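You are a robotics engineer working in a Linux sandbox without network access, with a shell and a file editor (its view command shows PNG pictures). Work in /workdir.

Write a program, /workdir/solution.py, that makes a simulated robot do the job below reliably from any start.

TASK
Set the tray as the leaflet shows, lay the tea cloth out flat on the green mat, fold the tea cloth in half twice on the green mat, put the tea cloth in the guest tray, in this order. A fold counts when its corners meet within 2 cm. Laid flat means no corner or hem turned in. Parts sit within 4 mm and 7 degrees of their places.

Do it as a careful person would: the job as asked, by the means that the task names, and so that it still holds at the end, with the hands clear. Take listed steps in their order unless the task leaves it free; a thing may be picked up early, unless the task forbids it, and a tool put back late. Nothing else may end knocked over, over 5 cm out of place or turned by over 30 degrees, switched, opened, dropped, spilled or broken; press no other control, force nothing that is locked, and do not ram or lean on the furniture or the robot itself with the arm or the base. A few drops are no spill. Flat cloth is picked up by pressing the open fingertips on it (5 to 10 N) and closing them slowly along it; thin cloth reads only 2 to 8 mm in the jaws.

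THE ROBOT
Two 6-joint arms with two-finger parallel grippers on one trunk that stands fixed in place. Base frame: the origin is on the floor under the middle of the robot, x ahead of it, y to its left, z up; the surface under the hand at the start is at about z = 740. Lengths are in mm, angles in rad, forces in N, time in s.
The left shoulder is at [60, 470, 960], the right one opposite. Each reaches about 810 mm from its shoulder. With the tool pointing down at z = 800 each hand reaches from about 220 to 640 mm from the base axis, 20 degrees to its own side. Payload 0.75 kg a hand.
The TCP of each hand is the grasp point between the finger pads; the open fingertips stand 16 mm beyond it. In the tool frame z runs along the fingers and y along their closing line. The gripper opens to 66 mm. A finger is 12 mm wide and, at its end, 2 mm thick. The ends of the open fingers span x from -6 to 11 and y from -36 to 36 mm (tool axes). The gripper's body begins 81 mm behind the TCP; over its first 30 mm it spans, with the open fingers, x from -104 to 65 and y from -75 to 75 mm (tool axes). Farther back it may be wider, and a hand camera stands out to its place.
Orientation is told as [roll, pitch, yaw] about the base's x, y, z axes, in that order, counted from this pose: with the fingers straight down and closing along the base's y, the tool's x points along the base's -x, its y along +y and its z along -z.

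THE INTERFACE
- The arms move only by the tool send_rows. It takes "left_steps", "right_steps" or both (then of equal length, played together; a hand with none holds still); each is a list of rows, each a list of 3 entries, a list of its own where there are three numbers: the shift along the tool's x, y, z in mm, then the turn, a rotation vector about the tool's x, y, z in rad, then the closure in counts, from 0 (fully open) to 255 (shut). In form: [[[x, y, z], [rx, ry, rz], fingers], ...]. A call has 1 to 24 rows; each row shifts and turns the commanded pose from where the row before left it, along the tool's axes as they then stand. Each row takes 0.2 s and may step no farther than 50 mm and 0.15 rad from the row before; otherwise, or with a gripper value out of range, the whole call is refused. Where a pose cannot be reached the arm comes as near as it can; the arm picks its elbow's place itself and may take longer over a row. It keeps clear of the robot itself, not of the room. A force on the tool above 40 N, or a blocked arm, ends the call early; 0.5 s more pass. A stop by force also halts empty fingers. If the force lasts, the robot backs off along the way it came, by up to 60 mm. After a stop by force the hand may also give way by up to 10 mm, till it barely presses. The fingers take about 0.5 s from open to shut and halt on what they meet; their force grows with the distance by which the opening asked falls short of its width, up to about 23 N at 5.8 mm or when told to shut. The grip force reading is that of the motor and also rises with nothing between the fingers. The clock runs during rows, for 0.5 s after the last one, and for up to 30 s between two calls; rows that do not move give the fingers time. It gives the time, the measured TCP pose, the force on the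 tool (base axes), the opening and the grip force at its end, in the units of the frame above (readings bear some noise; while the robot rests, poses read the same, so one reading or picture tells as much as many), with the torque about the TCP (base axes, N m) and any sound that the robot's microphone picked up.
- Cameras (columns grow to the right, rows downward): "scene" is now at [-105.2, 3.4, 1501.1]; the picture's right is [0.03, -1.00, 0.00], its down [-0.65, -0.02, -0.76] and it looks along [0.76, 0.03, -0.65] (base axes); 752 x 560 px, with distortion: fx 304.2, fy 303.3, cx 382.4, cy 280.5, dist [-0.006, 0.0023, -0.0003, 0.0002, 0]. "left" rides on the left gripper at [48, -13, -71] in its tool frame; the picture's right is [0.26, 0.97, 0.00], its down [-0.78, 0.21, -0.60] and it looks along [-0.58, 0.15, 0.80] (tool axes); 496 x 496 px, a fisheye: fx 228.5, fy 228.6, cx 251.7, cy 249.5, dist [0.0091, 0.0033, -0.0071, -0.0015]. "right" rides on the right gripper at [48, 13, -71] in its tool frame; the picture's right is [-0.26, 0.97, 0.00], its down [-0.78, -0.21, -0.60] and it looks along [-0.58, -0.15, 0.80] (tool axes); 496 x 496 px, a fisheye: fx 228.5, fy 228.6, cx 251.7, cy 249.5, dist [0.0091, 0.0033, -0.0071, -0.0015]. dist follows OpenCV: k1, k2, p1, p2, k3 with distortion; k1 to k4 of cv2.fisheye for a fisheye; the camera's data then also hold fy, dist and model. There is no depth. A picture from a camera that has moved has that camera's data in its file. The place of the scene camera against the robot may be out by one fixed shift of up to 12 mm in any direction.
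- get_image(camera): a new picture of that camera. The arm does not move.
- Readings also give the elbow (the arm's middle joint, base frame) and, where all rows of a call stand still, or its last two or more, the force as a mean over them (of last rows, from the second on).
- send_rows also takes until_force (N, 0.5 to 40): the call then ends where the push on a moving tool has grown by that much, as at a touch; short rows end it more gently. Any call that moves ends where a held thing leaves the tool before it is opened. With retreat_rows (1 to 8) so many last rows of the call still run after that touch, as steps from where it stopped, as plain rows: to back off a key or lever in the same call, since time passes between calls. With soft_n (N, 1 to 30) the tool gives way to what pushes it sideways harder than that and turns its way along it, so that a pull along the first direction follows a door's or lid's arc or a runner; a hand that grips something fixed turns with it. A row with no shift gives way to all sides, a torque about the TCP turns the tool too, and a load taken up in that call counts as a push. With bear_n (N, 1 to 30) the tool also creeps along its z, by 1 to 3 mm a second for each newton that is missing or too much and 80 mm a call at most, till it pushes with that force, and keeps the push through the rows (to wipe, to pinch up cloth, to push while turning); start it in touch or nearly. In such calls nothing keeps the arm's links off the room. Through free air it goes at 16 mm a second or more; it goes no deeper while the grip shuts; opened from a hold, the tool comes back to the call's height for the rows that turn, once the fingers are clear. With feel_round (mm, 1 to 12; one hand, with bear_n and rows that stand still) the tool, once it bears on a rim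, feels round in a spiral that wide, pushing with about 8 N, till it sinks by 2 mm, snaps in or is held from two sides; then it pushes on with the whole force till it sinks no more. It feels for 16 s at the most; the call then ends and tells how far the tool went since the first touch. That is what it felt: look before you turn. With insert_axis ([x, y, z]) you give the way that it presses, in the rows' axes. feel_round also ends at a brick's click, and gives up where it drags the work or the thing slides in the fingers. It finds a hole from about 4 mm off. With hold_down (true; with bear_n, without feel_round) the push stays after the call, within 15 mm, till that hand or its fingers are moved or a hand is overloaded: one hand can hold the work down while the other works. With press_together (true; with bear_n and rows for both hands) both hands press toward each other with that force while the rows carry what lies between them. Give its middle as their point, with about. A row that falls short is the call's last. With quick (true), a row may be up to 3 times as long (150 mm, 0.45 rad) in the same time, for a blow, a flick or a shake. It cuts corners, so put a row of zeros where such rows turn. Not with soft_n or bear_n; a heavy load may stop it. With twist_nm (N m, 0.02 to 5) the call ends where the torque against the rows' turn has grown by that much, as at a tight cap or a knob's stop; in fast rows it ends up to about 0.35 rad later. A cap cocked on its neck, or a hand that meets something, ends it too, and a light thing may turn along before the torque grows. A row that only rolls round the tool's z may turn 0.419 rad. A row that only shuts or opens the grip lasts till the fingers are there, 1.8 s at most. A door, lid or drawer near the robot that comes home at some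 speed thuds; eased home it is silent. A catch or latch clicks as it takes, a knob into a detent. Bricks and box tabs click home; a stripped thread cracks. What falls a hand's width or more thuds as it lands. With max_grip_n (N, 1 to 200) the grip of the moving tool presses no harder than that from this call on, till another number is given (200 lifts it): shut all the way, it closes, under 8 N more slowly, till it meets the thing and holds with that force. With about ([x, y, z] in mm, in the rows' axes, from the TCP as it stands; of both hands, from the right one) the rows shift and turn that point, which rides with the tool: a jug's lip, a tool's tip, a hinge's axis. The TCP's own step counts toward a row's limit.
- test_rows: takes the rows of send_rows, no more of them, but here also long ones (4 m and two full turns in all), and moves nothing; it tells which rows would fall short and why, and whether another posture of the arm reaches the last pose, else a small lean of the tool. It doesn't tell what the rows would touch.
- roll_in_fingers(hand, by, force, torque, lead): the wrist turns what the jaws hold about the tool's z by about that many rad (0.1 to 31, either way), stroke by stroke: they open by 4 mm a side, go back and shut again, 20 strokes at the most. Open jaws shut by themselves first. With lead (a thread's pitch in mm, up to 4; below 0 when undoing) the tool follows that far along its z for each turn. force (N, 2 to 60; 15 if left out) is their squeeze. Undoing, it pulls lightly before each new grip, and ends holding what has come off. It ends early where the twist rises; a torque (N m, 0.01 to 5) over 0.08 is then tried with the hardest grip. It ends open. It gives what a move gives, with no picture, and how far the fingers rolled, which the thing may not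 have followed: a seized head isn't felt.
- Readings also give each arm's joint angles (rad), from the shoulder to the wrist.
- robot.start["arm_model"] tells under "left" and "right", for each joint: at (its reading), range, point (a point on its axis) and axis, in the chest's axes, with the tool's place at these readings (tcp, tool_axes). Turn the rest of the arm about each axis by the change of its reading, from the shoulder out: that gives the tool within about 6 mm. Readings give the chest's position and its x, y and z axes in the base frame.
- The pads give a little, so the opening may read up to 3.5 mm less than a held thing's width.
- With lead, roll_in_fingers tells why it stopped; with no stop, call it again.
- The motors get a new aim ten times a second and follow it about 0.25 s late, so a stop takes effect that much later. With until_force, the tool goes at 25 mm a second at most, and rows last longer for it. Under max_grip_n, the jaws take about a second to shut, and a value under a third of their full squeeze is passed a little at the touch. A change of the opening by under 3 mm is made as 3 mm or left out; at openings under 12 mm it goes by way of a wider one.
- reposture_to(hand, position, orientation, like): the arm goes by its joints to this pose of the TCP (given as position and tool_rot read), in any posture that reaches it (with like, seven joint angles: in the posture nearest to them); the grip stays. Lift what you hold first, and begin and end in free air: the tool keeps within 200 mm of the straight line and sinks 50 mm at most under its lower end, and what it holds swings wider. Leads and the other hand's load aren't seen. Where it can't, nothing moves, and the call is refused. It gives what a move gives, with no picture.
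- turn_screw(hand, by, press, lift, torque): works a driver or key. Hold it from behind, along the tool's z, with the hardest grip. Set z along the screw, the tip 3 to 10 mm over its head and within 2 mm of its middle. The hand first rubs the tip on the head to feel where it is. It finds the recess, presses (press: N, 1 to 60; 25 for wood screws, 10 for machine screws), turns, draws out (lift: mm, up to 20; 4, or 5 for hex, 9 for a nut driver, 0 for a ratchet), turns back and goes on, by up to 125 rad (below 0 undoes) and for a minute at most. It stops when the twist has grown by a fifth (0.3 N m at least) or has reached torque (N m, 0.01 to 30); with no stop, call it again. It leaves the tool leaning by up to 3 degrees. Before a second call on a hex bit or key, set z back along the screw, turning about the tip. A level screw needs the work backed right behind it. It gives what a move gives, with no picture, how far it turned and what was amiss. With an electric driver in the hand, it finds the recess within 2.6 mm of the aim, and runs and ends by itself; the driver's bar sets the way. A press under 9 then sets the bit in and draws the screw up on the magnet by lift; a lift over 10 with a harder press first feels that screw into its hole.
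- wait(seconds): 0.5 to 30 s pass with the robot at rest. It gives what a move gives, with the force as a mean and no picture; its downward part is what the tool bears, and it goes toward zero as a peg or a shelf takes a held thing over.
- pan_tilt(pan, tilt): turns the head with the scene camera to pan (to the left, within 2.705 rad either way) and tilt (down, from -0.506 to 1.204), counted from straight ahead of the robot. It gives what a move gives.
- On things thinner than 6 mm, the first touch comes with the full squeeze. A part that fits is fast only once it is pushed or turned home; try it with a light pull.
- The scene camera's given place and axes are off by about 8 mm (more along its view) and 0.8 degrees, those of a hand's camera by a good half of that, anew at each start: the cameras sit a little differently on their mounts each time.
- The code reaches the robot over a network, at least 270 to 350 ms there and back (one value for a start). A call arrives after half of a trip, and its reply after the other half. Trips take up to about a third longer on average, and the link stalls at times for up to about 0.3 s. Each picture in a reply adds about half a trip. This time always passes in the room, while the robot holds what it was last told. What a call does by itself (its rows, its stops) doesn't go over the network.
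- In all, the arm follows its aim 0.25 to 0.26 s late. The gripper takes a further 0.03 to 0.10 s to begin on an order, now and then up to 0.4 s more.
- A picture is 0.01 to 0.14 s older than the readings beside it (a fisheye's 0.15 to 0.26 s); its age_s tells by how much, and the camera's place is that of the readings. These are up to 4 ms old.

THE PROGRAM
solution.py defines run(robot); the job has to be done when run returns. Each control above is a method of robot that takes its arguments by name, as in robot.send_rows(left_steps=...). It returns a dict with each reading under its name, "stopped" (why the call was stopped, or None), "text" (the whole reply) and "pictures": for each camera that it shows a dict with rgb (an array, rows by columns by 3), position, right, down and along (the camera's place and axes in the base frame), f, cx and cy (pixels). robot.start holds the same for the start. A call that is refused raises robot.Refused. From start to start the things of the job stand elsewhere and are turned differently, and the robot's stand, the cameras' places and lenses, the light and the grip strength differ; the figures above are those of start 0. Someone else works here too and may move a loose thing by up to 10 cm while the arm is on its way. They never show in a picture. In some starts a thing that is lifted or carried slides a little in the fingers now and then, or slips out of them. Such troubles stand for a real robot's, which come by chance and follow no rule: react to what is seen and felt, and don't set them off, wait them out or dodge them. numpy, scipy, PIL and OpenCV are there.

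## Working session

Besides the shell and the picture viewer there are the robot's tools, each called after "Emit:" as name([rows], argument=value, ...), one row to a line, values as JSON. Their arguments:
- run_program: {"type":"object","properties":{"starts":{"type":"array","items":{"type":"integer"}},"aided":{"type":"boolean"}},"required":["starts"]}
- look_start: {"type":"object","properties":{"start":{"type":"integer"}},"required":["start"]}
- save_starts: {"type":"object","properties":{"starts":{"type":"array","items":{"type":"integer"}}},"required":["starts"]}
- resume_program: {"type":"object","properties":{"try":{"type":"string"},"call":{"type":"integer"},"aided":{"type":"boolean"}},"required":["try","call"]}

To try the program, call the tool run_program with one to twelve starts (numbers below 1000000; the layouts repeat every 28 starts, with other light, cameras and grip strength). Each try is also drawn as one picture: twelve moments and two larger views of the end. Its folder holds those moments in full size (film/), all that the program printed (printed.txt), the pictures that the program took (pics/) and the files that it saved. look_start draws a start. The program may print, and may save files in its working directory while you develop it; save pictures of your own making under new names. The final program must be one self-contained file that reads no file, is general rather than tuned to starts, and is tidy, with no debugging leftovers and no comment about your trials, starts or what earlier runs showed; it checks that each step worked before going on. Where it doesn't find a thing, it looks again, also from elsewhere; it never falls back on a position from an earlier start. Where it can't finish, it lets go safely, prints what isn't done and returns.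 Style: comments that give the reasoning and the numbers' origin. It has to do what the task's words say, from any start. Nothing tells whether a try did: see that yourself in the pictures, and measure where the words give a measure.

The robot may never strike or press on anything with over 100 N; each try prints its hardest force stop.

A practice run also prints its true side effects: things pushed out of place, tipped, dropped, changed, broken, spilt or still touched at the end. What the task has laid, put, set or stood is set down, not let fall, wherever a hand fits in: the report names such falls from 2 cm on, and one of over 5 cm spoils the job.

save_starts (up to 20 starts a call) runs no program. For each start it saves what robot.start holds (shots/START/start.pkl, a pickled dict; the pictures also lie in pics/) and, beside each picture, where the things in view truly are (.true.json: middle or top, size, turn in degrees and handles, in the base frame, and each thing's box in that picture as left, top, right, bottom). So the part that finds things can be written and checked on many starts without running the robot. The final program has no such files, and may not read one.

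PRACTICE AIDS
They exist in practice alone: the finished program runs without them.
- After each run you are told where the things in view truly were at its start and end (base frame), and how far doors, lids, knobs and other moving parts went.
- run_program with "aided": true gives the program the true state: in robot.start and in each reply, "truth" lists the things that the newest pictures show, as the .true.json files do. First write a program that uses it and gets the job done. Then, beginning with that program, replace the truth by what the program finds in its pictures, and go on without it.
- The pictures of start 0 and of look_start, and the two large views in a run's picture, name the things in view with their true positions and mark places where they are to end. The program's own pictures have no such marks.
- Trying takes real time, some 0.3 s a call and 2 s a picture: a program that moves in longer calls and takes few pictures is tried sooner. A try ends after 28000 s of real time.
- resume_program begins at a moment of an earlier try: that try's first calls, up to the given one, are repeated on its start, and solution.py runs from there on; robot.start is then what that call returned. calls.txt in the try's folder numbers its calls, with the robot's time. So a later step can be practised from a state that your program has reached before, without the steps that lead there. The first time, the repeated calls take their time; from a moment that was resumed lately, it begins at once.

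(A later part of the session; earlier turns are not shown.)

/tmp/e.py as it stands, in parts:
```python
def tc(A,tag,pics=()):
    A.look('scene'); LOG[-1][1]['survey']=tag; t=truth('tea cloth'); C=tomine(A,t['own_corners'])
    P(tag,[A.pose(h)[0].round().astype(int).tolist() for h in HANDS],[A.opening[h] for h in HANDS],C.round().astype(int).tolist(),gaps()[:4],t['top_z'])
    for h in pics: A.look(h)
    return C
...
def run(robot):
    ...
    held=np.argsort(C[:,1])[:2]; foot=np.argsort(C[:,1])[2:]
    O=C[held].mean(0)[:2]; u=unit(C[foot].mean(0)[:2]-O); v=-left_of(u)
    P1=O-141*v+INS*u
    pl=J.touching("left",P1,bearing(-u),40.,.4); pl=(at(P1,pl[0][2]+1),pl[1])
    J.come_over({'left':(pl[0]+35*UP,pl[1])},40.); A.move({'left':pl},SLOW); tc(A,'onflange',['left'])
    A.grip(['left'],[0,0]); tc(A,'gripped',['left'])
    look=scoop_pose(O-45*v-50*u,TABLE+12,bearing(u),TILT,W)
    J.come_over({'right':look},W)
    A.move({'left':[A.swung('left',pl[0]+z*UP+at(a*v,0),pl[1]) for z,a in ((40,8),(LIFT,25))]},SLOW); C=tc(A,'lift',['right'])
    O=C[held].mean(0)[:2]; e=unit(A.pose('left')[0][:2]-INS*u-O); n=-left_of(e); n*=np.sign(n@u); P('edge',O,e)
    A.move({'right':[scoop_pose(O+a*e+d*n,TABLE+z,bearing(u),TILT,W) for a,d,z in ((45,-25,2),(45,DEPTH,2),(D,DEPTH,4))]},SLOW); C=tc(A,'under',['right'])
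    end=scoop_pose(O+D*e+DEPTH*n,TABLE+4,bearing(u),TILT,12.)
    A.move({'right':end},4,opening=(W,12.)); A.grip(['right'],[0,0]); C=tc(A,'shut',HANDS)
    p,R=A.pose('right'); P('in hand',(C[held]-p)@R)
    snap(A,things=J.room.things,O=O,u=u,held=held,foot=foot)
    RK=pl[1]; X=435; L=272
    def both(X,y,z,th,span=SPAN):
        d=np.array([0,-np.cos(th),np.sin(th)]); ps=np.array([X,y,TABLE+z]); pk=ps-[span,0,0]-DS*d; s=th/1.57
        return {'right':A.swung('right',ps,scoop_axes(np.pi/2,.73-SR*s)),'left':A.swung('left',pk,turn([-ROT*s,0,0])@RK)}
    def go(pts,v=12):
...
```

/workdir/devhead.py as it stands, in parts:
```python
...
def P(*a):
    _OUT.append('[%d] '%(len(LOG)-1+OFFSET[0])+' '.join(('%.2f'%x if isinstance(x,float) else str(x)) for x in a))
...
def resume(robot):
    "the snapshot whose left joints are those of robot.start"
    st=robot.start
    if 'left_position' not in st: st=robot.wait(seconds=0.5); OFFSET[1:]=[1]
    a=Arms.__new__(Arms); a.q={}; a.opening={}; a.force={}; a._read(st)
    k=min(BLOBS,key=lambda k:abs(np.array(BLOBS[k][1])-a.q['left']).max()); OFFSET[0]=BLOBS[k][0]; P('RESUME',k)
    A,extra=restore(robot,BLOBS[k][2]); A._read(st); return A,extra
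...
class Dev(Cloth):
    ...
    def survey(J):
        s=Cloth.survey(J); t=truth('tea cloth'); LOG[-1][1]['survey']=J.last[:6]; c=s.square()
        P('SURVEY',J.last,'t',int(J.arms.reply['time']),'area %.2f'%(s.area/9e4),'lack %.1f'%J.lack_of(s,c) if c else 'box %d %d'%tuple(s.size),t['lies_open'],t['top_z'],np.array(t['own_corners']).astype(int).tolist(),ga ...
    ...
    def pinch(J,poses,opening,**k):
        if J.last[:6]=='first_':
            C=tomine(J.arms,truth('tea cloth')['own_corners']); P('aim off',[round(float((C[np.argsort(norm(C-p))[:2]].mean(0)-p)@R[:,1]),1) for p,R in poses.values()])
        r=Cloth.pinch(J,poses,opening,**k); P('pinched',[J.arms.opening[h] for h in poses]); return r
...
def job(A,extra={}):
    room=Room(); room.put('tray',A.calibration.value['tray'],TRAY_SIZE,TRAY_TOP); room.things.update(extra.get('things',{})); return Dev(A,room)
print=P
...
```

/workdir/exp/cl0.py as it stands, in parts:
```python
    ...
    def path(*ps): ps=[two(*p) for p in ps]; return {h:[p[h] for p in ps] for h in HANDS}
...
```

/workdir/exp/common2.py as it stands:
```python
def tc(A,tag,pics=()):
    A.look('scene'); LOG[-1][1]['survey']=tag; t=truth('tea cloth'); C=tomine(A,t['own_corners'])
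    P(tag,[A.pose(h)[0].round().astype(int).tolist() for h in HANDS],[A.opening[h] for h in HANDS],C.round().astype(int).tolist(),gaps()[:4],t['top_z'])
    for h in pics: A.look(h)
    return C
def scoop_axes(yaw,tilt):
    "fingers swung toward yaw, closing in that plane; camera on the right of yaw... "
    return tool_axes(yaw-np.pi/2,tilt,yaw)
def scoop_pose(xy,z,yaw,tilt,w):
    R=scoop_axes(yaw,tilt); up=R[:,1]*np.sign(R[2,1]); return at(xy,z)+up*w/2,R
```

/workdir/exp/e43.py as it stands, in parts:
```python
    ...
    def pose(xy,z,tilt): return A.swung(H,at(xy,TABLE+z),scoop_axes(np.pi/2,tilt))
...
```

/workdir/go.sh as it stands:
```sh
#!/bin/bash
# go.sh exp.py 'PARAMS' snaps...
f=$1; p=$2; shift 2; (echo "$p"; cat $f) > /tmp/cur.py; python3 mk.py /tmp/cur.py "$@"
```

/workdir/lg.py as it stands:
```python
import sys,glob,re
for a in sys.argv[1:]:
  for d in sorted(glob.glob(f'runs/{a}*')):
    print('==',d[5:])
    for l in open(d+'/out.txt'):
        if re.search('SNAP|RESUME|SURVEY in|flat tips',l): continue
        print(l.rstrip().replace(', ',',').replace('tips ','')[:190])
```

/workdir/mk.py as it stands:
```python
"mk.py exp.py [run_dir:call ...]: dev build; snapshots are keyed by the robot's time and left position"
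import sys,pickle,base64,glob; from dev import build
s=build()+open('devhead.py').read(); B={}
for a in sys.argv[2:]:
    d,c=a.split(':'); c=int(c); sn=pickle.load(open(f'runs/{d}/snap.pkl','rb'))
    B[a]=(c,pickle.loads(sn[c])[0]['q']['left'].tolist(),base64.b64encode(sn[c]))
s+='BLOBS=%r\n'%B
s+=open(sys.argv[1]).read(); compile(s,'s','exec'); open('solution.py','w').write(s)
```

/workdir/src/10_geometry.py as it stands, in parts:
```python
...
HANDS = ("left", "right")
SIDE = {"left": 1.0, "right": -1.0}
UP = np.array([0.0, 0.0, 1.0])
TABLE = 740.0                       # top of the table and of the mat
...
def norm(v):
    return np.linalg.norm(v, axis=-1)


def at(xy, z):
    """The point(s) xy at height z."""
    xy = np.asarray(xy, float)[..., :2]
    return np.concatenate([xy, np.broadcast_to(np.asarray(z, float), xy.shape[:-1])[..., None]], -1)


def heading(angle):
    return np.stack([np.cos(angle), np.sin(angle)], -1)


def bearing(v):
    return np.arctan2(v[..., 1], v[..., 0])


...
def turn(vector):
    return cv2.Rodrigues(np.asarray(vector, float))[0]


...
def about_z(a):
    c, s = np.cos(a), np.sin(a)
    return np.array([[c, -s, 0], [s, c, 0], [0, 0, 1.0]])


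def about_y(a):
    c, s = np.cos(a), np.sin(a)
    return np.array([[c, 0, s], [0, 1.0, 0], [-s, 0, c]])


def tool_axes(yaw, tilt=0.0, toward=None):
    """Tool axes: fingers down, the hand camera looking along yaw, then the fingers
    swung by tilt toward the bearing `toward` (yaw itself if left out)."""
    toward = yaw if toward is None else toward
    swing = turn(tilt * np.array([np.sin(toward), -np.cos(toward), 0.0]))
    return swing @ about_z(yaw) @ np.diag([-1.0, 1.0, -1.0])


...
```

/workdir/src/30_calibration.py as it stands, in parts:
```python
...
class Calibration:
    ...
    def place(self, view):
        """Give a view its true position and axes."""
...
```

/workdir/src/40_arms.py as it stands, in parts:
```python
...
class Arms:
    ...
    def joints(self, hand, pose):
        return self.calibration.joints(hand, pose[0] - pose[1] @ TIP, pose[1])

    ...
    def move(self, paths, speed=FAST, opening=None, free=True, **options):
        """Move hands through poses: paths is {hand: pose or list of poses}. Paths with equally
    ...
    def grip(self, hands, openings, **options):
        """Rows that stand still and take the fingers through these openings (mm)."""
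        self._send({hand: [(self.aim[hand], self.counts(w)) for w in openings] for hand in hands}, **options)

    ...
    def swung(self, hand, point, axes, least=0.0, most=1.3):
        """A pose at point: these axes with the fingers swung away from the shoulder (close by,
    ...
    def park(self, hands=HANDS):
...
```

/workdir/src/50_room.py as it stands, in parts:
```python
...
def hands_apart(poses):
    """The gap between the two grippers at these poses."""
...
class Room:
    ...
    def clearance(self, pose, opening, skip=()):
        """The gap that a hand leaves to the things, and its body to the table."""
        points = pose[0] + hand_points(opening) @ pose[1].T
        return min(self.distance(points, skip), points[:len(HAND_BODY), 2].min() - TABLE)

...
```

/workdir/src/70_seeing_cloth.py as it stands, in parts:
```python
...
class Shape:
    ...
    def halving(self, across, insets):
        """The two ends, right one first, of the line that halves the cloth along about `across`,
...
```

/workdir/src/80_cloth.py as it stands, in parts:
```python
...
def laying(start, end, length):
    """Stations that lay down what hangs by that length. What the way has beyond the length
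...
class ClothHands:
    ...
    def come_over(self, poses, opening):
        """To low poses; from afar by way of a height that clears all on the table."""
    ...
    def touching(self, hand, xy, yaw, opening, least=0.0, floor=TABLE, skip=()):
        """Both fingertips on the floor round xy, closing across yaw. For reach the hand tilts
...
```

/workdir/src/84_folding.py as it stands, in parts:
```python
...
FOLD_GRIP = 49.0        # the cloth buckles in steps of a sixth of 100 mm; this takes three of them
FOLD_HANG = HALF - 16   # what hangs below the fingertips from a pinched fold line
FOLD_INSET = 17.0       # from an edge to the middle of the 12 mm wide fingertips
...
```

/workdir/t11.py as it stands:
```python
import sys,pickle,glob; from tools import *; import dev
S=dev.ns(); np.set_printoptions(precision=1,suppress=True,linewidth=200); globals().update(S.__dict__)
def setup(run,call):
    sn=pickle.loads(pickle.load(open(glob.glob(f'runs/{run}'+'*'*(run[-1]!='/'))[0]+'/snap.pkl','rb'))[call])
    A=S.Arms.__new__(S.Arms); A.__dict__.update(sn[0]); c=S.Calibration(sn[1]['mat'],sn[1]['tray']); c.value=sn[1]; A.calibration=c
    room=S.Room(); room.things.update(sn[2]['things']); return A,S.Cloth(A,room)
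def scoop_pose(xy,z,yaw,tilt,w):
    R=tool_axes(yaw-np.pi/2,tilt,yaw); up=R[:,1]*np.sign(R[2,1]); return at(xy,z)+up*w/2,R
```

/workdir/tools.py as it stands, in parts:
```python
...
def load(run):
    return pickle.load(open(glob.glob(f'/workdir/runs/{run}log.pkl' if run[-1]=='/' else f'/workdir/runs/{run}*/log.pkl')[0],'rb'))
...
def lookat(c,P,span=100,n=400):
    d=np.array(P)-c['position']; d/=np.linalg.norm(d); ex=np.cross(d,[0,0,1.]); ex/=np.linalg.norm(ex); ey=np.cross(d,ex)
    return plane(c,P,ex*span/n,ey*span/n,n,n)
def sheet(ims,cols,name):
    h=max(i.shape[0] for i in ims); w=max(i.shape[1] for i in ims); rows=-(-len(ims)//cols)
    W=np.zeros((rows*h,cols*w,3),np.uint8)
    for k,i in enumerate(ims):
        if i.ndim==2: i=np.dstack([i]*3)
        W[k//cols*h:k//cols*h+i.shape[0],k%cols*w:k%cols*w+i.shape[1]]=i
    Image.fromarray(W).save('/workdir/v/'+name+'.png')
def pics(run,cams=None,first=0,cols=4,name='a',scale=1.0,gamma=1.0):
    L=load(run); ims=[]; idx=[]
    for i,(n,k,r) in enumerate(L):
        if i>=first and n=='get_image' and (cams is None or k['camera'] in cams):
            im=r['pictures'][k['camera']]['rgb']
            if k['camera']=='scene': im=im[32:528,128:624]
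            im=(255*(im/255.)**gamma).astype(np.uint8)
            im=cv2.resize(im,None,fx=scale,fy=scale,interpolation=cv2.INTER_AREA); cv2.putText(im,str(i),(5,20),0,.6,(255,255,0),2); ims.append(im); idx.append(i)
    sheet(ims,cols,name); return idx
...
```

View /workdir/v/a.png

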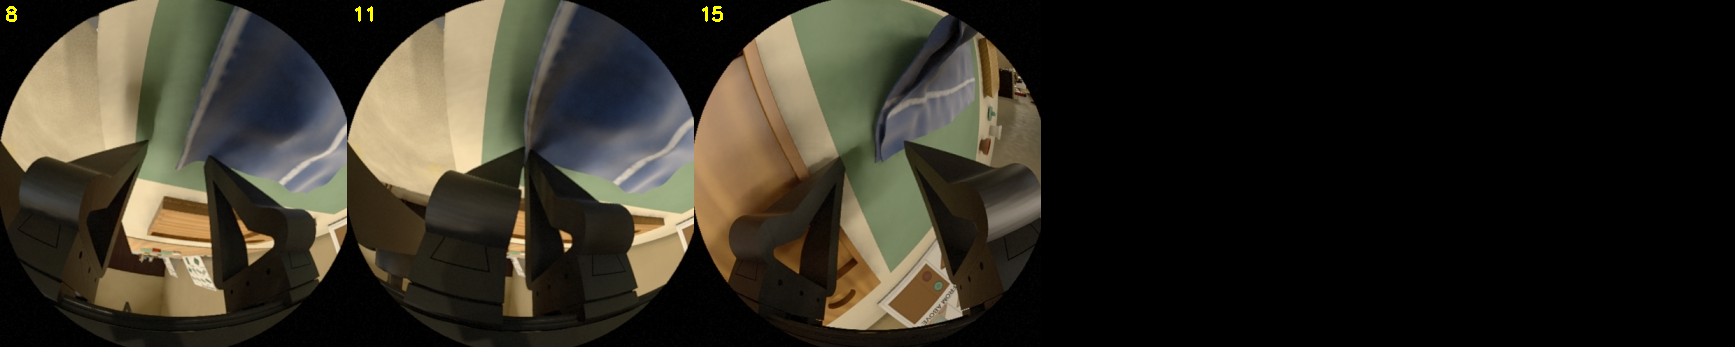

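```bash
cd /workdir && cat > /tmp/chk.py <<'E'
import sys; sys.path.insert(0,'/workdir')
from t11 import *
A,J=setup('067_start22/',168)
for kt in (.4,.55,.7):
 for ly in (0,-.2):
  for lift in (85,100):
    K=(np.array([326,-112,733+lift]),about_y(ly)@tool_axes(-np.pi/2,kt))
    r=[round(hands_apart([K,scoop_pose([x,-110],742,np.pi/2,.73,40)])) for x in (385,405)]
    print(kt,ly,lift,r,A.joints('left',K).round(1))
print('hang')
for kt in (.55,.8,1.0,1.2):
 for st in (.73,.45,.2):
    out=[]
    for y,z in ((-170,287),(-20,220),(85,140)):
        K=(np.array([325,y,740+z+6]),tool_axes(-np.pi/2,kt)); Sx=(np.array([435,y,740+z]),tool_axes(0,st,np.pi/2))
        q=A.joints('left',K); q2=A.joints('right',Sx); out.append((round(hands_apart([K,Sx])),None if q is None else q[3:].round(1).tolist(),q2 is not None))
    print(kt,st,out)
E
python3 /tmp/chk.py 2>&1
```

```text
0.4 0 85 [-11, -1] [-1.1  0.9  0.9 -0.3  1.   0.6]
0.4 0 100 [-12, -1] [-1.1  0.9  0.9 -0.2  1.   0.6]
0.4 -0.2 85 [-5, 6] [-1.1  0.9  1.  -0.   0.8  0.5]
0.4 -0.2 100 [-4, 12] [-1.1  0.8  1.  -0.   0.8  0.5]
0.55 0 85 [-7, -1] [-1.   0.8  1.1 -0.4  0.7  0.7]
0.55 0 100 [-8, 5] [-1.   0.8  1.1 -0.4  0.8  0.7]
0.55 -0.2 85 [-4, 6] [-1.1  0.8  1.2 -0.2  0.6  0.6]
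0.55 -0.2 100 [-2, 13] [-1.1  0.8  1.2 -0.2  0.6  0.6]
0.7 0 85 [-2, 0] [-1.   0.8  1.3 -0.7  0.6  1. ]
0.7 0 100 [-7, 6] [-1.   0.8  1.3 -0.7  0.6  1. ]
0.7 -0.2 85 [-4, 6] [-1.1  0.7  1.4 -0.5  0.3  1. ]
0.7 -0.2 100 [-1, 14] [-1.1  0.7  1.4 -0.5  0.4  0.9]
hang
0.55 0.73 [(12, None, True), (12, [-0.4, 0.9, 0.8], True), (12, [-0.6, 0.7, 1.2], True)]
0.55 0.45 [(6, None, True), (6, [-0.4, 0.9, 0.8], True), (6, [-0.6, 0.7, 1.2], False)]
0.55 0.2 [(-2, None, True), (-2, [-0.4, 0.9, 0.8], True), (-2, [-0.6, 0.7, 1.2], False)]
0.8 0.73 [(32, [-0.4, 1.1, 0.6], True), (32, [-0.8, 0.7, 1.2], True), (32, [-1.2, 0.6, 1.8], True)]
0.8 0.45 [(9, [-0.4, 1.1, 0.6], True), (9, [-0.8, 0.7, 1.2], True), (9, [-1.2, 0.6, 1.8], False)]
0.8 0.2 [(6, [-0.4, 1.1, 0.6], True), (6, [-0.8, 0.7, 1.2], True), (6, [-1.2, 0.6, 1.8], False)]
1.0 0.73 [(45, [-0.7, 0.7, 0.8], True), (45, [-1.3, 0.6, 1.6], True), (45, [-1.7, 0.7, 2.3], True)]
1.0 0.45 [(25, [-0.7, 0.7, 0.8], True), (25, [-1.3, 0.6, 1.6], True), (25, [-1.7, 0.7, 2.3], False)]
1.0 0.2 [(7, [-0.7, 0.7, 0.8], True), (7, [-1.3, 0.6, 1.6], True), (7, [-1.7, 0.7, 2.3], False)]
1.2 0.73 [(57, [-1.2, 0.5, 1.3], True), (57, [-1.8, 0.7, 2.1], True), (57, [-1.9, 0.9, 2.6], True)]
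1.2 0.45 [(39, [-1.2, 0.5, 1.3], True), (39, [-1.8, 0.7, 2.1], True), (39, [-1.9, 0.9, 2.6], False)]
1.2 0.2 [(20, [-1.2, 0.5, 1.3], True), (20, [-1.8, 0.7, 2.1], True), (20, [-1.9, 0.9, 2.6], False)]
```

```bash
cd /workdir && python3 - <<'E'
s=open('exp/e45.py').read()
s=s.replace("A.swung('left',pl[0]+z*UP+at(a*v,0),pl[1]) for z,a in ((40,8),(LIFT,25))","A.swung('left',pl[0]+z*UP+at(a*v+z*.08*u,0),about_y(-.3*z/LIFT)@turn([-.25*z/LIFT,0,0])@pl[1]) for z,a in ((40,8),(LIFT,25))")
s=s.replace("((45,-25,2),(45,DEPTH,2)","((35,-25,2),(35,DEPTH,2)")
s=s.replace("turn([-ROT*s,0,0])@RK","about_y(-.15*(1-s))@turn([-.25*(1-s)*(z>60)-ROT*s,0,0])@RK")
open('exp/e45.py','w').write(s)
E
(cat exp/common2.py exp/e45.py) > /tmp/e.py; ./go.sh /tmp/e.py 'INS=10;LIFT=100;TILT=.73;W=40;D=25;DEPTH=18;SPAN=110;DS=-6;YF=-120;ROT=0.6;SR=.05;N=3' 057_start22:139
```

```text
(no output)
```

Emit:
resume_program(try="057_start22", call=139, aided=true)

```text
start 22: the program ran to its end; ended at 469 s after 67 calls; force stops 0; side effects: none; picture: runs/071_start22/film.png
truly, at the start (base frame, mm): drip bowl middle [605.0, 271.0, 755.0], turned -81.0 degrees; tea mug middle [740.0, 322.0, 777.0], turned 99.0 degrees; tea infuser middle [618.0, 445.0, 764.0], turned -53.0 degrees; mug lid middle [527.0, 377.0, 754.0], turned 92.0 degrees; tea cloth middle [361.0, 362.0, 760.0], its own corners [[282.0, 439.0, 750.0], [296.0, 270.0, 749.0], [430.0, 276.0, 745.0], [437.0, 454.0, 745.0]], 32% lying open; green mat top [465.0, 30.0, 740.0], turned -90.0 degrees; tray top [413.0, -300.0, 746.0], turned -90.0 degrees; bamboo basket middle [363.0, 362.0, 755.0], turned -88.0 degrees
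truly, at the end (base frame, mm): drip bowl middle [605.0, 271.0, 755.0], turned -81.0 degrees; tea mug middle [740.0, 322.0, 777.0], turned 99.0 degrees; tea infuser middle [618.0, 445.0, 764.0], turned -53.0 degrees; mug lid middle [527.0, 377.0, 754.0], turned 92.0 degrees; tea cloth middle [398.0, -9.0, 746.0], its own corners [[475.0, -81.0, 741.0], [474.0, -79.0, 748.0], [483.0, -63.0, 744.0], [460.0, -77.0, 743.0]], 27% lying open; green mat top [465.0, 30.0, 740.0], turned -90.0 degrees; tray top [413.0, -300.0, 746.0], turned -90.0 degrees; bamboo basket middle [363.0, 360.0, 755.0], turned -88.0 degrees; red tin middle [410.0, -970.0, 750.0], turned -90.0 degrees
```

```bash
cd /workdir && python3 lg.py 071; python3 -c "
from tools import *
print(pics('071',cams=('left','right'),cols=5,scale=.7,gamma=.7))"
```

```text
== 071_start22
[142] start [[291,641,985],[290,-640,987]] [31.9,32.6] [[443,-126,742],[446,-119,747],[444,172,742],[439,172,741]] [8,5,298,291] 756.00
[146] onflange [[304,-114,746],[289,-639,987]] [39.6,32.6] [[443,-126,742],[446,-119,747],[444,172,742],[439,172,741]] [8,5,298,291] 756.00
[149] gripped [[303,-115,746],[289,-639,987]] [1.8,32.6] [[428,-134,742],[430,-128,746],[445,166,742],[441,165,741]] [6,4,299,294] 756.00
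[153] lift [[327,-103,834],[402,-159,766]] [1.8,40.5] [[418,-144,741],[419,-138,744],[443,158,742],[438,157,741]] [6,5,302,297] 842.00
[154] edge [ 418.6 -140.6] [-1.   0.3]
[156] under [[327,-102,835],[400,-100,757]] [1.8,40.5] [[431,-136,752],[431,-131,756],[443,157,742],[438,157,741]] [5,5,293,288] 844.00
[160] shut [[328,-102,837],[398,-112,747]] [1.8,3.1] [[421,-140,756],[426,-123,772],[444,146,742],[439,145,741]] [18,5,286,270] 846.00
[162] in hand [[-22.4 -15.2 -25.3]
 [-27.6   8.1 -25.9]]
[167] hang [[325,-170,1039],[435,-169,1031]] [1.8,2.6] [[460,-193,1049],[456,-186,1058],[463,-166,769],[455,-169,767]] [8,9,25,21] 1058.00
[172] top [[324,84,883],[434,87,883]] [1.8,2.6] [[457,63,905],[453,68,912],[478,-70,743],[457,-81,743]] [6,24,144,140] 912.00
[177] hang [[323,-169,1036],[434,-171,1029]] [1.8,2.6] [[456,-195,1049],[452,-190,1056],[465,-168,768],[456,-170,765]] [6,9,25,26] 1056.00
[180] top [[325,84,882],[435,86,883]] [1.8,2.6] [[458,63,904],[454,68,911],[478,-74,743],[458,-81,743]] [6,21,144,144] 911.00
[185] hang [[324,-169,1034],[435,-170,1028]] [1.8,2.6] [[457,-193,1048],[454,-189,1055],[468,-167,767],[459,-169,764]] [5,9,24,26] 1055.00
[188] top [[325,83,884],[434,85,885]] [1.8,2.6] [[457,63,906],[454,66,912],[484,-67,743],[461,-80,744]] [4,26,143,136] 912.00
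[189] in hand [[-22.8  -3.6 -30.1]
 [-19.8   2.5 -32.9]]
[191] arc0 [[335,-7,854],[446,-3,841]] [1.8,2.6] [[469,-26,862],[466,-22,868],[484,-60,743],[461,-74,744]] [5,27,49,42] 868.00
[194] arc1 [[343,-39,796],[452,-32,799]] [1.8,2.6] [[475,-55,820],[472,-52,825],[484,-60,743],[461,-74,744]] [4,27,24,14] 825.00
[197] arc2 [[341,-47,753],[451,-41,752]] [1.8,2.6] [[474,-64,772],[472,-61,778],[484,-59,743],[461,-73,746]] [4,27,16,12] 778.00
[201] free [[332,-29,813],[450,-76,805]] [23.8,23.8] [[475,-81,741],[474,-79,748],[483,-63,744],[460,-77,743]] [2,27,16,18] 773.00
[206] real 307.12
[8, 11, 15, 18, 22, 23, 29, 30, 34, 42, 50, 53, 56, 59, 63, 64]
```

View /workdir/v/a.png

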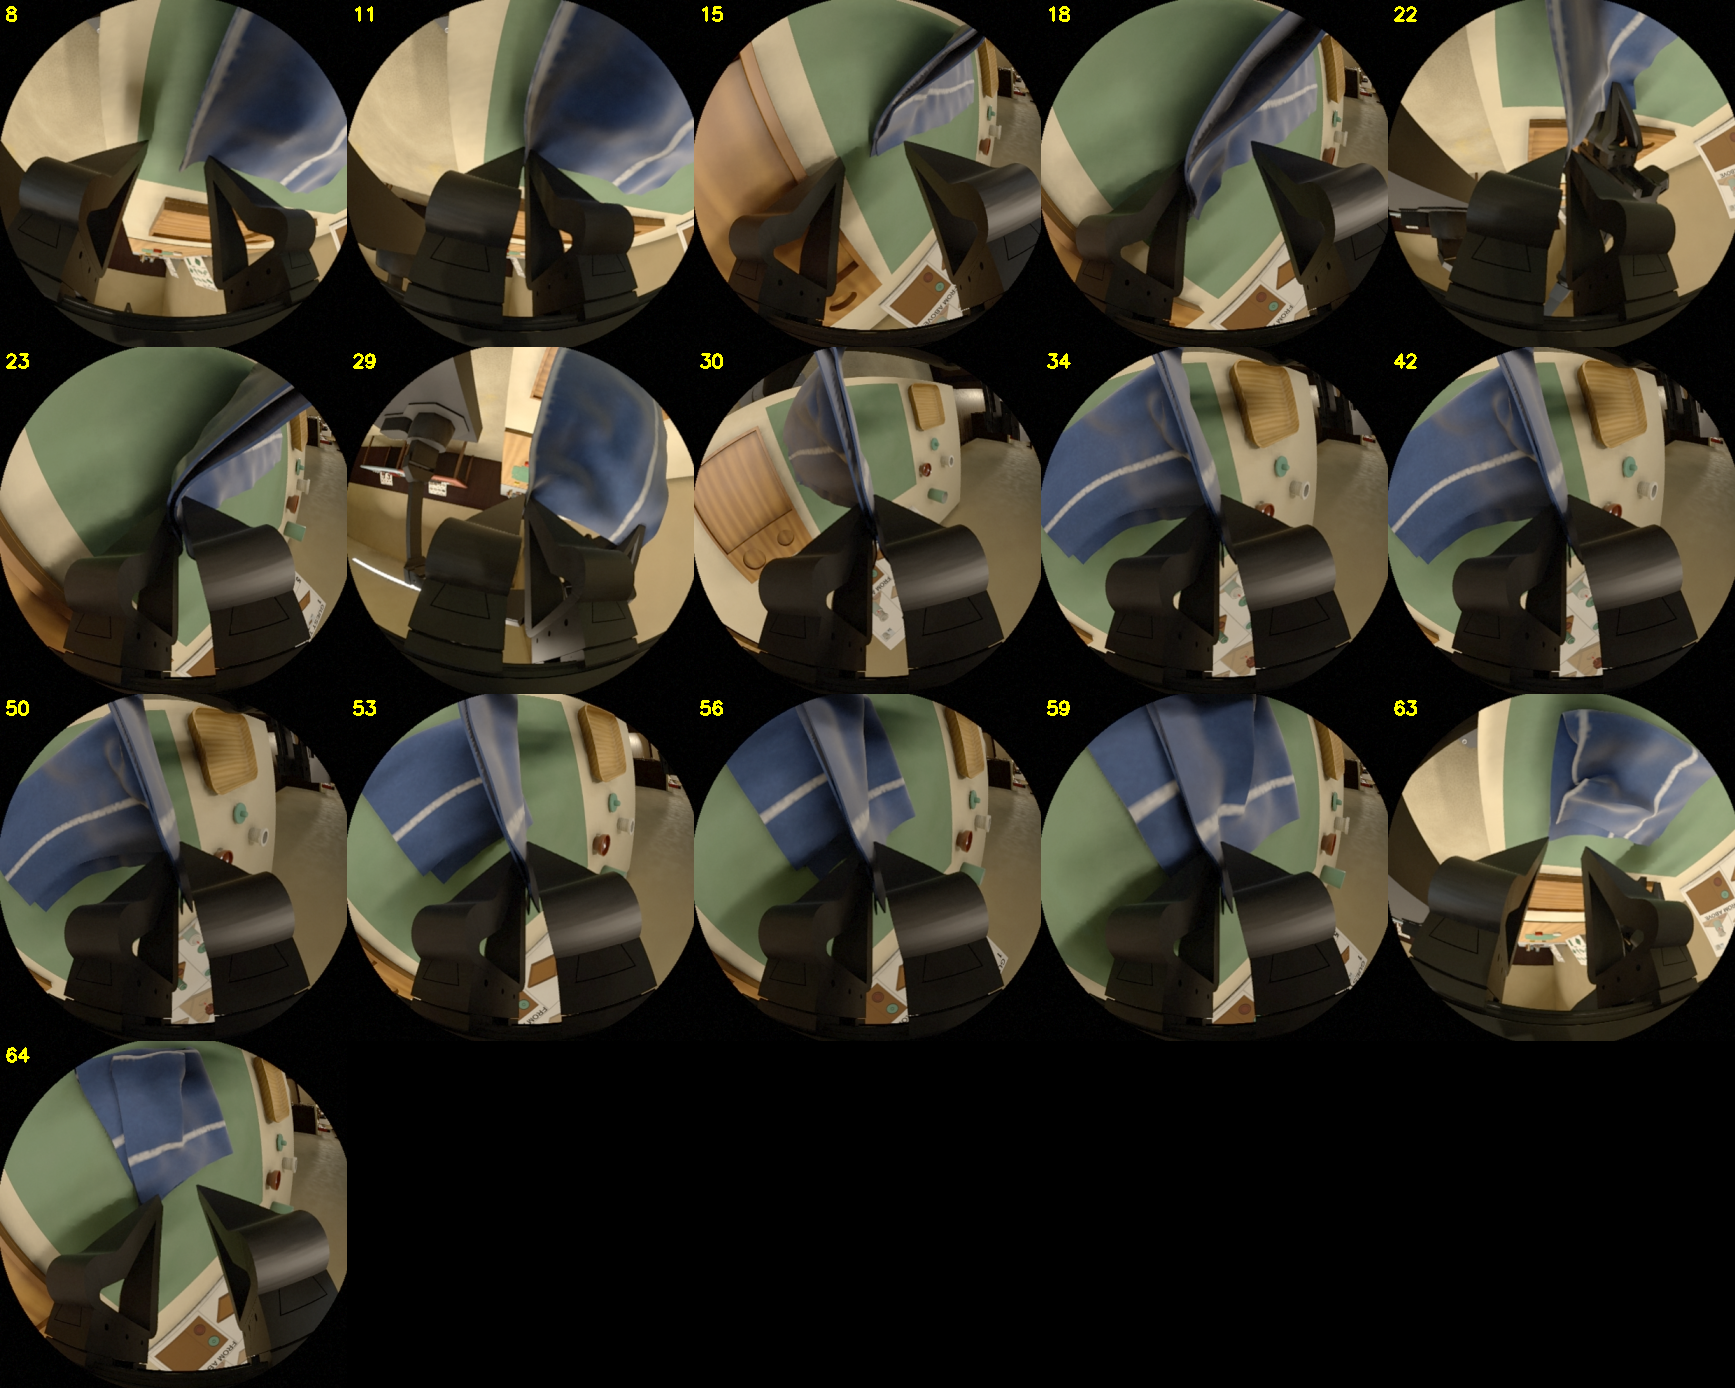

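```bash
cd /workdir
cat exp/e40.py exp/e41.py | cut -c1-260; python3 lg.py 064 065 | cut -c1-200 | head -50
```

```text
@harness
def run(robot):
    A,x=resume(robot); J=job(A,x); s=J.survey()
    def fold(poses,crease,turned,way):
        J.pinch(poses,FOLD_GRIP); pair,up,down=J.fold_route(poses,crease,turned,way); pair.go(up,12); A.grip(HANDS,[0]*2)
        def span(): P('span',norm(A.pose('left')[0]-A.pose('right')[0]),A.force['left'],A.force['right'],A.opening)
        span()
        for e in (4,8,12): pair.go([up[-1]+[0,0,0,0,e]],5,free=False); span()
        down[:,4]+=TAUT; pair.go(down,10,free=False); span(); st(A,'laid'); pair.go([down[-1]-[0,0,0,0,TAUT-3]],5,free=False); J.let_go(HANDS)
    J.fold=fold; J.first_fold(s); s=J.survey()
    yaw=s.place[2]; u=left_of(heading(yaw)); ch=s.chords(heading(yaw))[:,0]; mid=s.place[:2]+((ch[3:9].mean(0)-s.place[:2])@heading(yaw))*heading(yaw)
    def side(tag):
        J.come_over({'right':(at(mid-60*u-10*heading(yaw),800),tool_axes(yaw+np.pi/2,.5))},66); A.grip(['right'],[66]); st(A,tag); A.look('right')
    side('roll')
    for k in (-33,33,-100,100):
        h='right' if k<0 else 'left'; xy=mid+k*u+INS*heading(yaw); pose=J.touching(h,xy,yaw,66)
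        if k>0: A.park(['right'])
        elif k==-100: A.park(['left'])
        J.come_over({h:(pose[0]+35*UP,pose[1])},66); J.bear_down({h:pose},6); J.back_off([h])
    J.survey(); side('ironed')
def tc(A,tag,pics=()):
    A.look('scene'); LOG[-1][1]['survey']=tag; t=truth('tea cloth'); C=tomine(A,t['own_corners'])
    P(tag,A.pose(H)[0].round(),A.opening[H],C.round().astype(int).tolist(),gaps(),t['top_z'])
    for h in pics: A.look(h)
    return C
H='left'
def ulay(A,J,axes,L,held,foot,x,yf):
    "L: length below the fingertips"
    def go(pts,v=12): A.move({H:[A.swung(H,np.array(p,float),axes) for p in pts]},v)
    p=A.pose(H)[0]; top=TABLE+L+25
    go([(p[0],p[1]-d*L,TABLE+z*L) for d,z in((.06,.18),(.2,.41),(.48,.69),(.8,.93))]+[(p[0],p[1]-.9*L,top)],16)
    go([(x,yf+BRUSH,top)],16); A.grip([H],[0]*5); C=tc(A,'hang',['right']); off=C[held].mean(0)-A.pose(H)[0]
    a=LAYING[:5]; go([(x,yf+BRUSH-k*L-BRUSH*min(1,i/2.5),TABLE+z*L) for i,(k,z) in enumerate(a) if z*L>HZ]+[(x,yf-np.interp(-HZ/L,-a[:,1],a[:,0])*L,TABLE+HZ)]); C=tc(A,'foot',['right'])
    f=C[foot].mean(0); p=A.pose(H)[0]
    for k in (0,1):
        end=np.array([f[0]-GX,f[1]-GY]); cy=f[1]-150
        arc=[(p[0]+(end[0]-p[0])*s,cy+(end[1]-cy)*np.sin(t),TABLE+14+(HZ-14)*np.cos(t)) for s,t in zip((.2,.4,.6,.8,.9,1),np.linspace(0,np.pi/2,6))]
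        go(arc[:4] if k==0 else arc[4:],10); C=tc(A,'arc%d'%k,['right']); f=C[foot].mean(0)
@harness
def run(robot):
    A,x=resume(robot); J=job(A,x); s=J.survey(); C=tc(A,'start'); held=np.argsort(-C[:,1])[:2]; foot=np.argsort(-C[:,1])[2:]
    c=C[held]; xy=np.array([c[:,0].mean()-GX,c[:,1].min()-36]); pose=J.touching(H,xy,0.,58.)
    J.pinch({H:pose},58.); tc(A,'pinched',[H])
    A.move({'right':(np.array([480.,-170,900]),tool_axes(2.0,.35))},opening=66)
    ulay(A,J,pose[1],236.,held,foot,380.,130.)
    A.grip([H],[24.]); J.back_off([H]); tc(A,'free',HANDS); J.survey()
== 064_start22
[124] > first_fold
[124] aim off [-6.2,1.0]
[128] press ('l','x -0.8 y 1.3 z 1.9 roll 0.4 tilt 0 F 8 up 2') ('r','x -4.3 y -2.3 z 2.0 roll -0.4 tilt 0 F 8 up -2')
[131] pinched [9.0,2.2]
[133] span 256.44 [-3.7  2.6 -1.1] [-4.3 -3.7 -1.2] {'left': 8.8,'right': 2.2}
[134] span 265.73 [ 0.4 -2.   0.8] [-5.5 -2.8 -0.6] {'left': 9.0,'right': 2.2}
[135] span 266.33 [-3.1  1.3 -0.9] [5.7 5.4 0.8] {'left': 9.0,'right': 2.2}
[136] span 267.83 [ 4.8 -5.   0.1] [6.3 6.7 1.7] {'left': 9.0,'right': 2.2}
[138] span 268.93 [ 0.8 -2.5 -1.6] [ 2.2  3.6 -0.3] {'left': 9.0,'right': 2.2}
[139] laid [[307,166,744],[309,-103,746]] w [9.0,2.2] C [[439,-128,744],[441,-115,748],[430,181,741],[436,173,741]] [13,10,301,296] 759.00
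[144] SURVEY first_fold t 338 area 0.48 box 153 313 0.52 755.00 [[450,-122,743],[452,-109,747],[428,181,741],[435,173,741]] [13,11,295,291,304,283]
[147] roll [[291,639,986],[303,-37,799]] w [31.9,66.0] C [[450,-122,743],[452,-109,747],[428,181,741],[435,173,741]] [13,11,295,291] 755.00
[150] press ('r','x -1.0 y 2.4 z 2.6 roll 0.6 tilt 0 F 5 up -2')
[156] press ('l','x -2.1 y 0.0 z 2.3 roll 0.2 tilt 0 F 8 up 3')
[163] press ('r','x -0.9 y 0.5 z 3.0 roll 0.2 tilt 0 F 6 up 6')
[169] press ('l','x -1.0 y 0.7 z 2.2 roll -0.0 tilt 0 F 8 up 4')
[172] SURVEY first_fold t 414 area 0.49 box 157 311 0.52 754.00 [[445,-123,744],[447,-110,748],[425,182,741],[432,174,741]] [13,11,297,293,306,284]
[175] ironed [[294,641,987],[304,-40,802]] w [66.0,66.0] C [[445,-123,744],[447,-110,748],[425,182,741],[432,174,741]] [13,11,297,293] 754.00
[176] real 137.04
== 065_start22
[174] > second_fold
[177] press ('l','x -0.1 y -4.6 z 3.5 roll -0.9 tilt 0 F 7 up -2') ('r','x -2.6 y 0.4 z 1.9 roll 0.2 tilt 34 F 5 up -2')
[178] press [62.0,62.0] across [ 150.  137. -155. -147.] along [71. 72. 50. 58.] z [-0.  4. -3. -3.] max 306 755.00
[180] w42 [42.2,41.8] across [ 140.  127. -143. -136.] along [73. 73. 52. 60.] z [-0.  3. -3. -3.] max 283 759.00
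[184] w14 [12.3,12.1] across [ 133.  118. -130. -124.] along [67. 68. 64. 67.] z [-1.  3. -3. -3.] max 263 761.00
[188] shut [8.4,2.9] across [ 131.  115. -132. -126.] along [66. 68. 61. 64.] z [-2.  1. -4. -4.] max 263 765.00
[192] hang [8.1,2.9] across [ 1. 22. -7. -3.] along [49. 59. 45. 45.] z [-140. -114. -139. -140.] max 32 930.00
[196] Traceback (most recent call last):
  File "solution.py",line 1583,in go
    try: f(Rec(robot))
         ~^^^^^^^^^^^^
  File "solution.py",line 1662,in run
    J.fold=fold; J.second_fold(s); J.survey()
                 ~~~~~~~~~~~~~^^^
  File "solution.py",line 1606,in f
    self.last=name; return getattr(Cloth,name)(self,*a,**k)
                           ~~~~~~~~~~~~~~~~~~~^^^^^^^^^^^^^
  File "solution.py",line 1547,in second_fold
    self.fold(*plan)
    ~~~~~~~~~^^^^^^^
  File "solution.py",line 1658,in fold
    lay(60,.75); rel('lean',1); drag(15,750); rel('low'); lift(); rel('hang2')
    ~~~^^^^^^^^
  File "solution.py",line 1655,in lay
    A.move({h:[(p,about_y(-lean*k)@R) for (p,R),k in zip(paths[h],sh)] for h in HANDS},10)
    ~~~~~~^^^^^^^^^^^^^^^^^^^^^^^^^^^^^^^^^^^^^^^^^^^^^^^^^^^^^^^^^^^^^^^^^^^^^^^^^^^^^^^^
  File "solution.py",line 627,in move
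    raise Trouble("the hands would touch each other")
<run_path>.Trouble: the hands would touch each other
```

```bash
cd /workdir && python3 - <<'E' 2>&1
from tools import *
L=load('071'); ims=[]
def g(im): return (255*(im/255.)**.6).astype(np.uint8)
for i,(n,k,r) in enumerate(L):
    if n=='get_image' and k['camera']=='scene' and (k.get('survey') in('start','top','arc0','in')):
        c=r['pictures']['scene']; im=g(lookat(c,[370,-20 if k['survey']!='start' else 80,760],span=300,n=450)); cv2.putText(im,str(i)+k['survey'],(5,20),0,.6,(255,255,0),2); ims.append(im)
ims=ims[1:3]+ims[-2:]
ims.append(g(lookat(L[63][2]['pictures']['left'],[350,-30,745],span=200,n=450)))
ims.append(g(lookat(L[64][2]['pictures']['right'],[380,-30,745],span=220,n=450)))
ims.append(g(lookat(L[8][2]['pictures']['left'],[305,-100,748],span=100,n=450)))
ims.append(g(lookat(L[53][2]['pictures']['right'],[380,-50,745],span=220,n=450)))
sheet(ims,4,'a')
E
```

```text
(no output)
```

View /workdir/v/a.png

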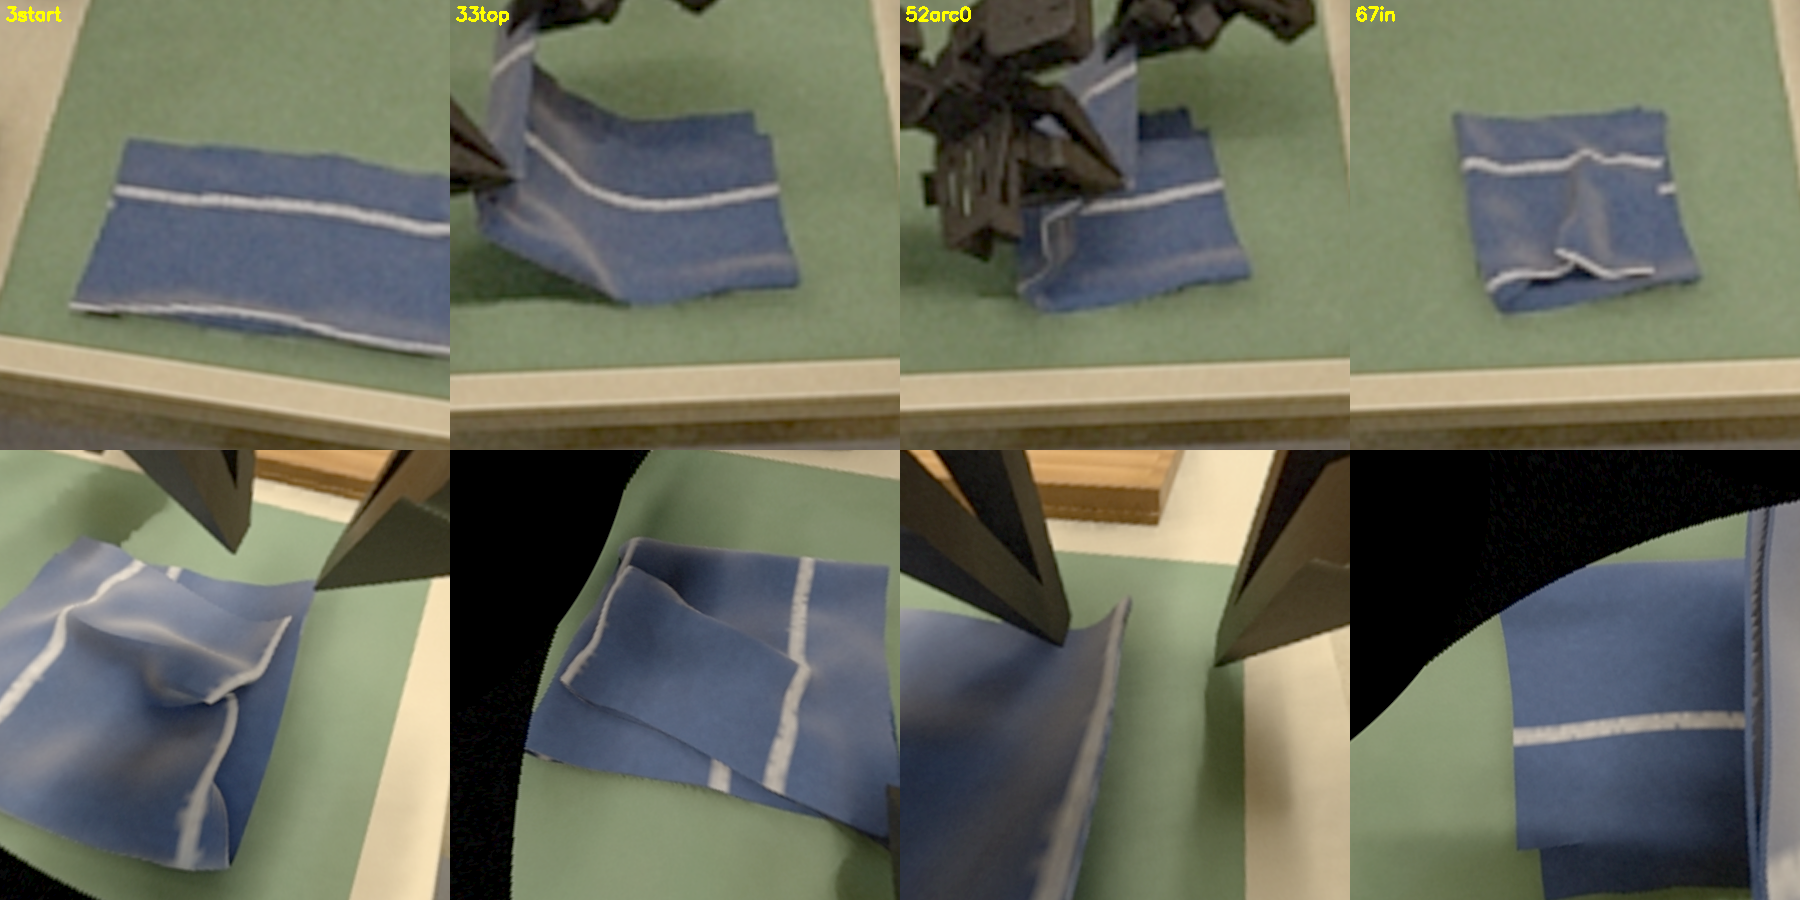

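```bash
cd /workdir
cat > exp/e46.py <<'E'
@harness
def run(robot):
    A,x=resume(robot); J=job(A,x); s=J.survey()
    right, left = s.halving(heading(s.place[2]), (FOLD_INSET, FOLD_INSET)); b=heading(s.place[2])*-BIAS; right=right+b; left=left+b
    poses = {"left": J.touching("left", left, bearing(right - left), FOLD_GRIP),"right": J.touching("right", right, bearing(left - right), FOLD_GRIP)}
    J.last='first_'; J.pinch(poses,FOLD_GRIP); span=norm(left-right); mid=(left+right)/2; a0=bearing(left-right)
    def go(pts,v=12,**k):
        ps={h:[(at(np.array([x,y])+SIDE[h]*span/2*heading(a),TABLE+z),about_z(a-np.pi/2)@about_y(-lean)@about_z(np.pi/2-a0)@poses[h][1]) for x,y,z,a,lean in pts] for h in HANDS}
        P([[A.joints(h,p) is not None for p in ps[h]] for h in HANDS],min(J.room.clearance(p,0) for h in HANDS for p in ps[h])); A.move(ps,v,**k)
    q=np.pi/2; L=FOLD_HANG
    go([(*mid,80,a0,0),(*mid,165,a0,0),(XC+L+50,YC,165,q,.6),(XC+L+50,YC,175,q,LEAN)]); A.grip(HANDS,[0]*4); tc(A,'hang',HANDS)
    d=laying(np.array([XC+L+50,YC,0,q,LEAN]),np.array([XC+30,YC,18,q,LOW]),L-6)
    d[:,4]=np.interp(d[:,2],(18,60,150),(LOW,LOW+.25,LEAN))
    go([tuple(r) for r in d]+[(XC+22,YC,9,q,LOW),(XC,YC,8,q,LOW)],10); tc(A,'laid',HANDS)
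    ps={h:A.pose(h) for h in HANDS}
    A.move({h:(p+R[:,1]*np.sign(R[2,1])*7,R) for h,(p,R) in ps.items()},4,opening=14.); A.grip(HANDS,[14.])
    A.move({h:[(p+R[:,1]*np.sign(R[2,1])*7-d*R[:,2]+up*UP,R) for d,up in ((30,-8),(50,10),(60,60))] for h,(p,R) in ps.items()},8); tc(A,'free',HANDS)
    J.survey()
    for h,sg in (('right',-1),('left',1)):
        J.come_over({h:(np.array([XC+45,YC+sg*200,765]),tool_axes(-sg*q,.3))},66); A.grip([h],[66]); tc(A,'side',[h]); A.park([h])
E
(cat exp/common2.py exp/e46.py) > /tmp/e.py; ./go.sh /tmp/e.py 'XC=335;YC=15;LEAN=1.3;LOW=.72;BIAS=3' 034_start22:122
```

```text
(no output)
```

Emit:
resume_program(try="034_start22", call=122, aided=true)

```text
start 22: the program ran to its end; ended at 370 s after 36 calls; force stops 0; side effects: none; picture: runs/072_start22/film.png
truly, at the start (base frame, mm): drip bowl middle [605.0, 271.0, 755.0], turned -81.0 degrees; tea mug middle [740.0, 322.0, 777.0], turned 99.0 degrees; tea infuser middle [618.0, 445.0, 764.0], turned -53.0 degrees; mug lid middle [527.0, 377.0, 754.0], turned 92.0 degrees; tea cloth middle [361.0, 362.0, 760.0], its own corners [[282.0, 439.0, 750.0], [296.0, 270.0, 749.0], [430.0, 276.0, 745.0], [437.0, 454.0, 745.0]], 32% lying open; green mat top [465.0, 30.0, 740.0], turned -90.0 degrees; tray top [413.0, -300.0, 746.0], turned -90.0 degrees; bamboo basket middle [363.0, 362.0, 755.0], turned -88.0 degrees
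truly, at the end (base frame, mm): drip bowl middle [605.0, 271.0, 755.0], turned -81.0 degrees; tea mug middle [740.0, 322.0, 777.0], turned 99.0 degrees; tea infuser middle [618.0, 445.0, 764.0], turned -53.0 degrees; mug lid middle [527.0, 377.0, 754.0], turned 92.0 degrees; tea cloth middle [401.0, 11.0, 743.0], its own corners [[471.0, -144.0, 743.0], [471.0, -136.0, 748.0], [473.0, 157.0, 742.0], [470.0, 157.0, 741.0]], 52% lying open; green mat top [465.0, 30.0, 740.0], turned -90.0 degrees; tray top [413.0, -300.0, 746.0], turned -90.0 degrees; bamboo basket middle [363.0, 360.0, 755.0], turned -88.0 degrees; red tin middle [410.0, -970.0, 750.0], turned -90.0 degrees
```

```bash
cd /workdir && python3 lg.py 072; python3 -c "
from tools import *
print(pics('072',cols=5,scale=.75,gamma=.7))"
```

```text
== 072_start22
[124] aim off [-3.2,-2.0]
[126] press ('l','x 0.2 y 0.6 z 1.9 roll 0.1 tilt 0 F 8 up -2') ('r','x -3.4 y -1.5 z 2.0 roll -0.5 tilt 0 F 6 up -2')
[129] pinched [2.2,2.2]
[129] [[True,True,True,True],[True,True,True,True]] 88.13
[133] hang [[518,145,913],[518,-114,917]] [2.2,2.2] [[514,-146,783],[543,-139,802],[519,152,792],[507,150,779]] [30,12,296,292] 923.00
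[135] [[True,True,True,True,True,True,True,True,True,True,True,True],[True,True,True,True,True,True,True,True,True,True,True,True]] 17.40
[138] laid [[337,147,748],[337,-117,747]] [2.2,2.2] [[471,-144,743],[471,-136,748],[473,157,742],[470,157,741]] [8,3,301,293] 758.00
[144] free [[303,146,858],[302,-117,856]] [14.3,14.1] [[471,-144,743],[471,-136,748],[473,157,742],[470,157,741]] [8,3,301,293] 756.00
[148] SURVEY first_ t 345 area 0.48 box 158 310 0.52 756.00 [[471,-144,743],[471,-136,748],[473,157,742],[470,157,741]] [8,3,301,293,301,293]
[151] side [[291,641,985],[382,-186,767]] [14.3,66.0] [[471,-144,743],[471,-136,748],[473,157,742],[470,157,741]] [8,3,301,293] 756.00
[156] side [[384,216,767],[291,-642,982]] [66.0,66.0] [[471,-144,743],[471,-136,748],[473,157,742],[470,157,741]] [8,3,301,293] 756.00
[158] real 166.51
[2, 11, 12, 13, 16, 17, 18, 22, 23, 24, 26, 29, 30, 34, 35]
```

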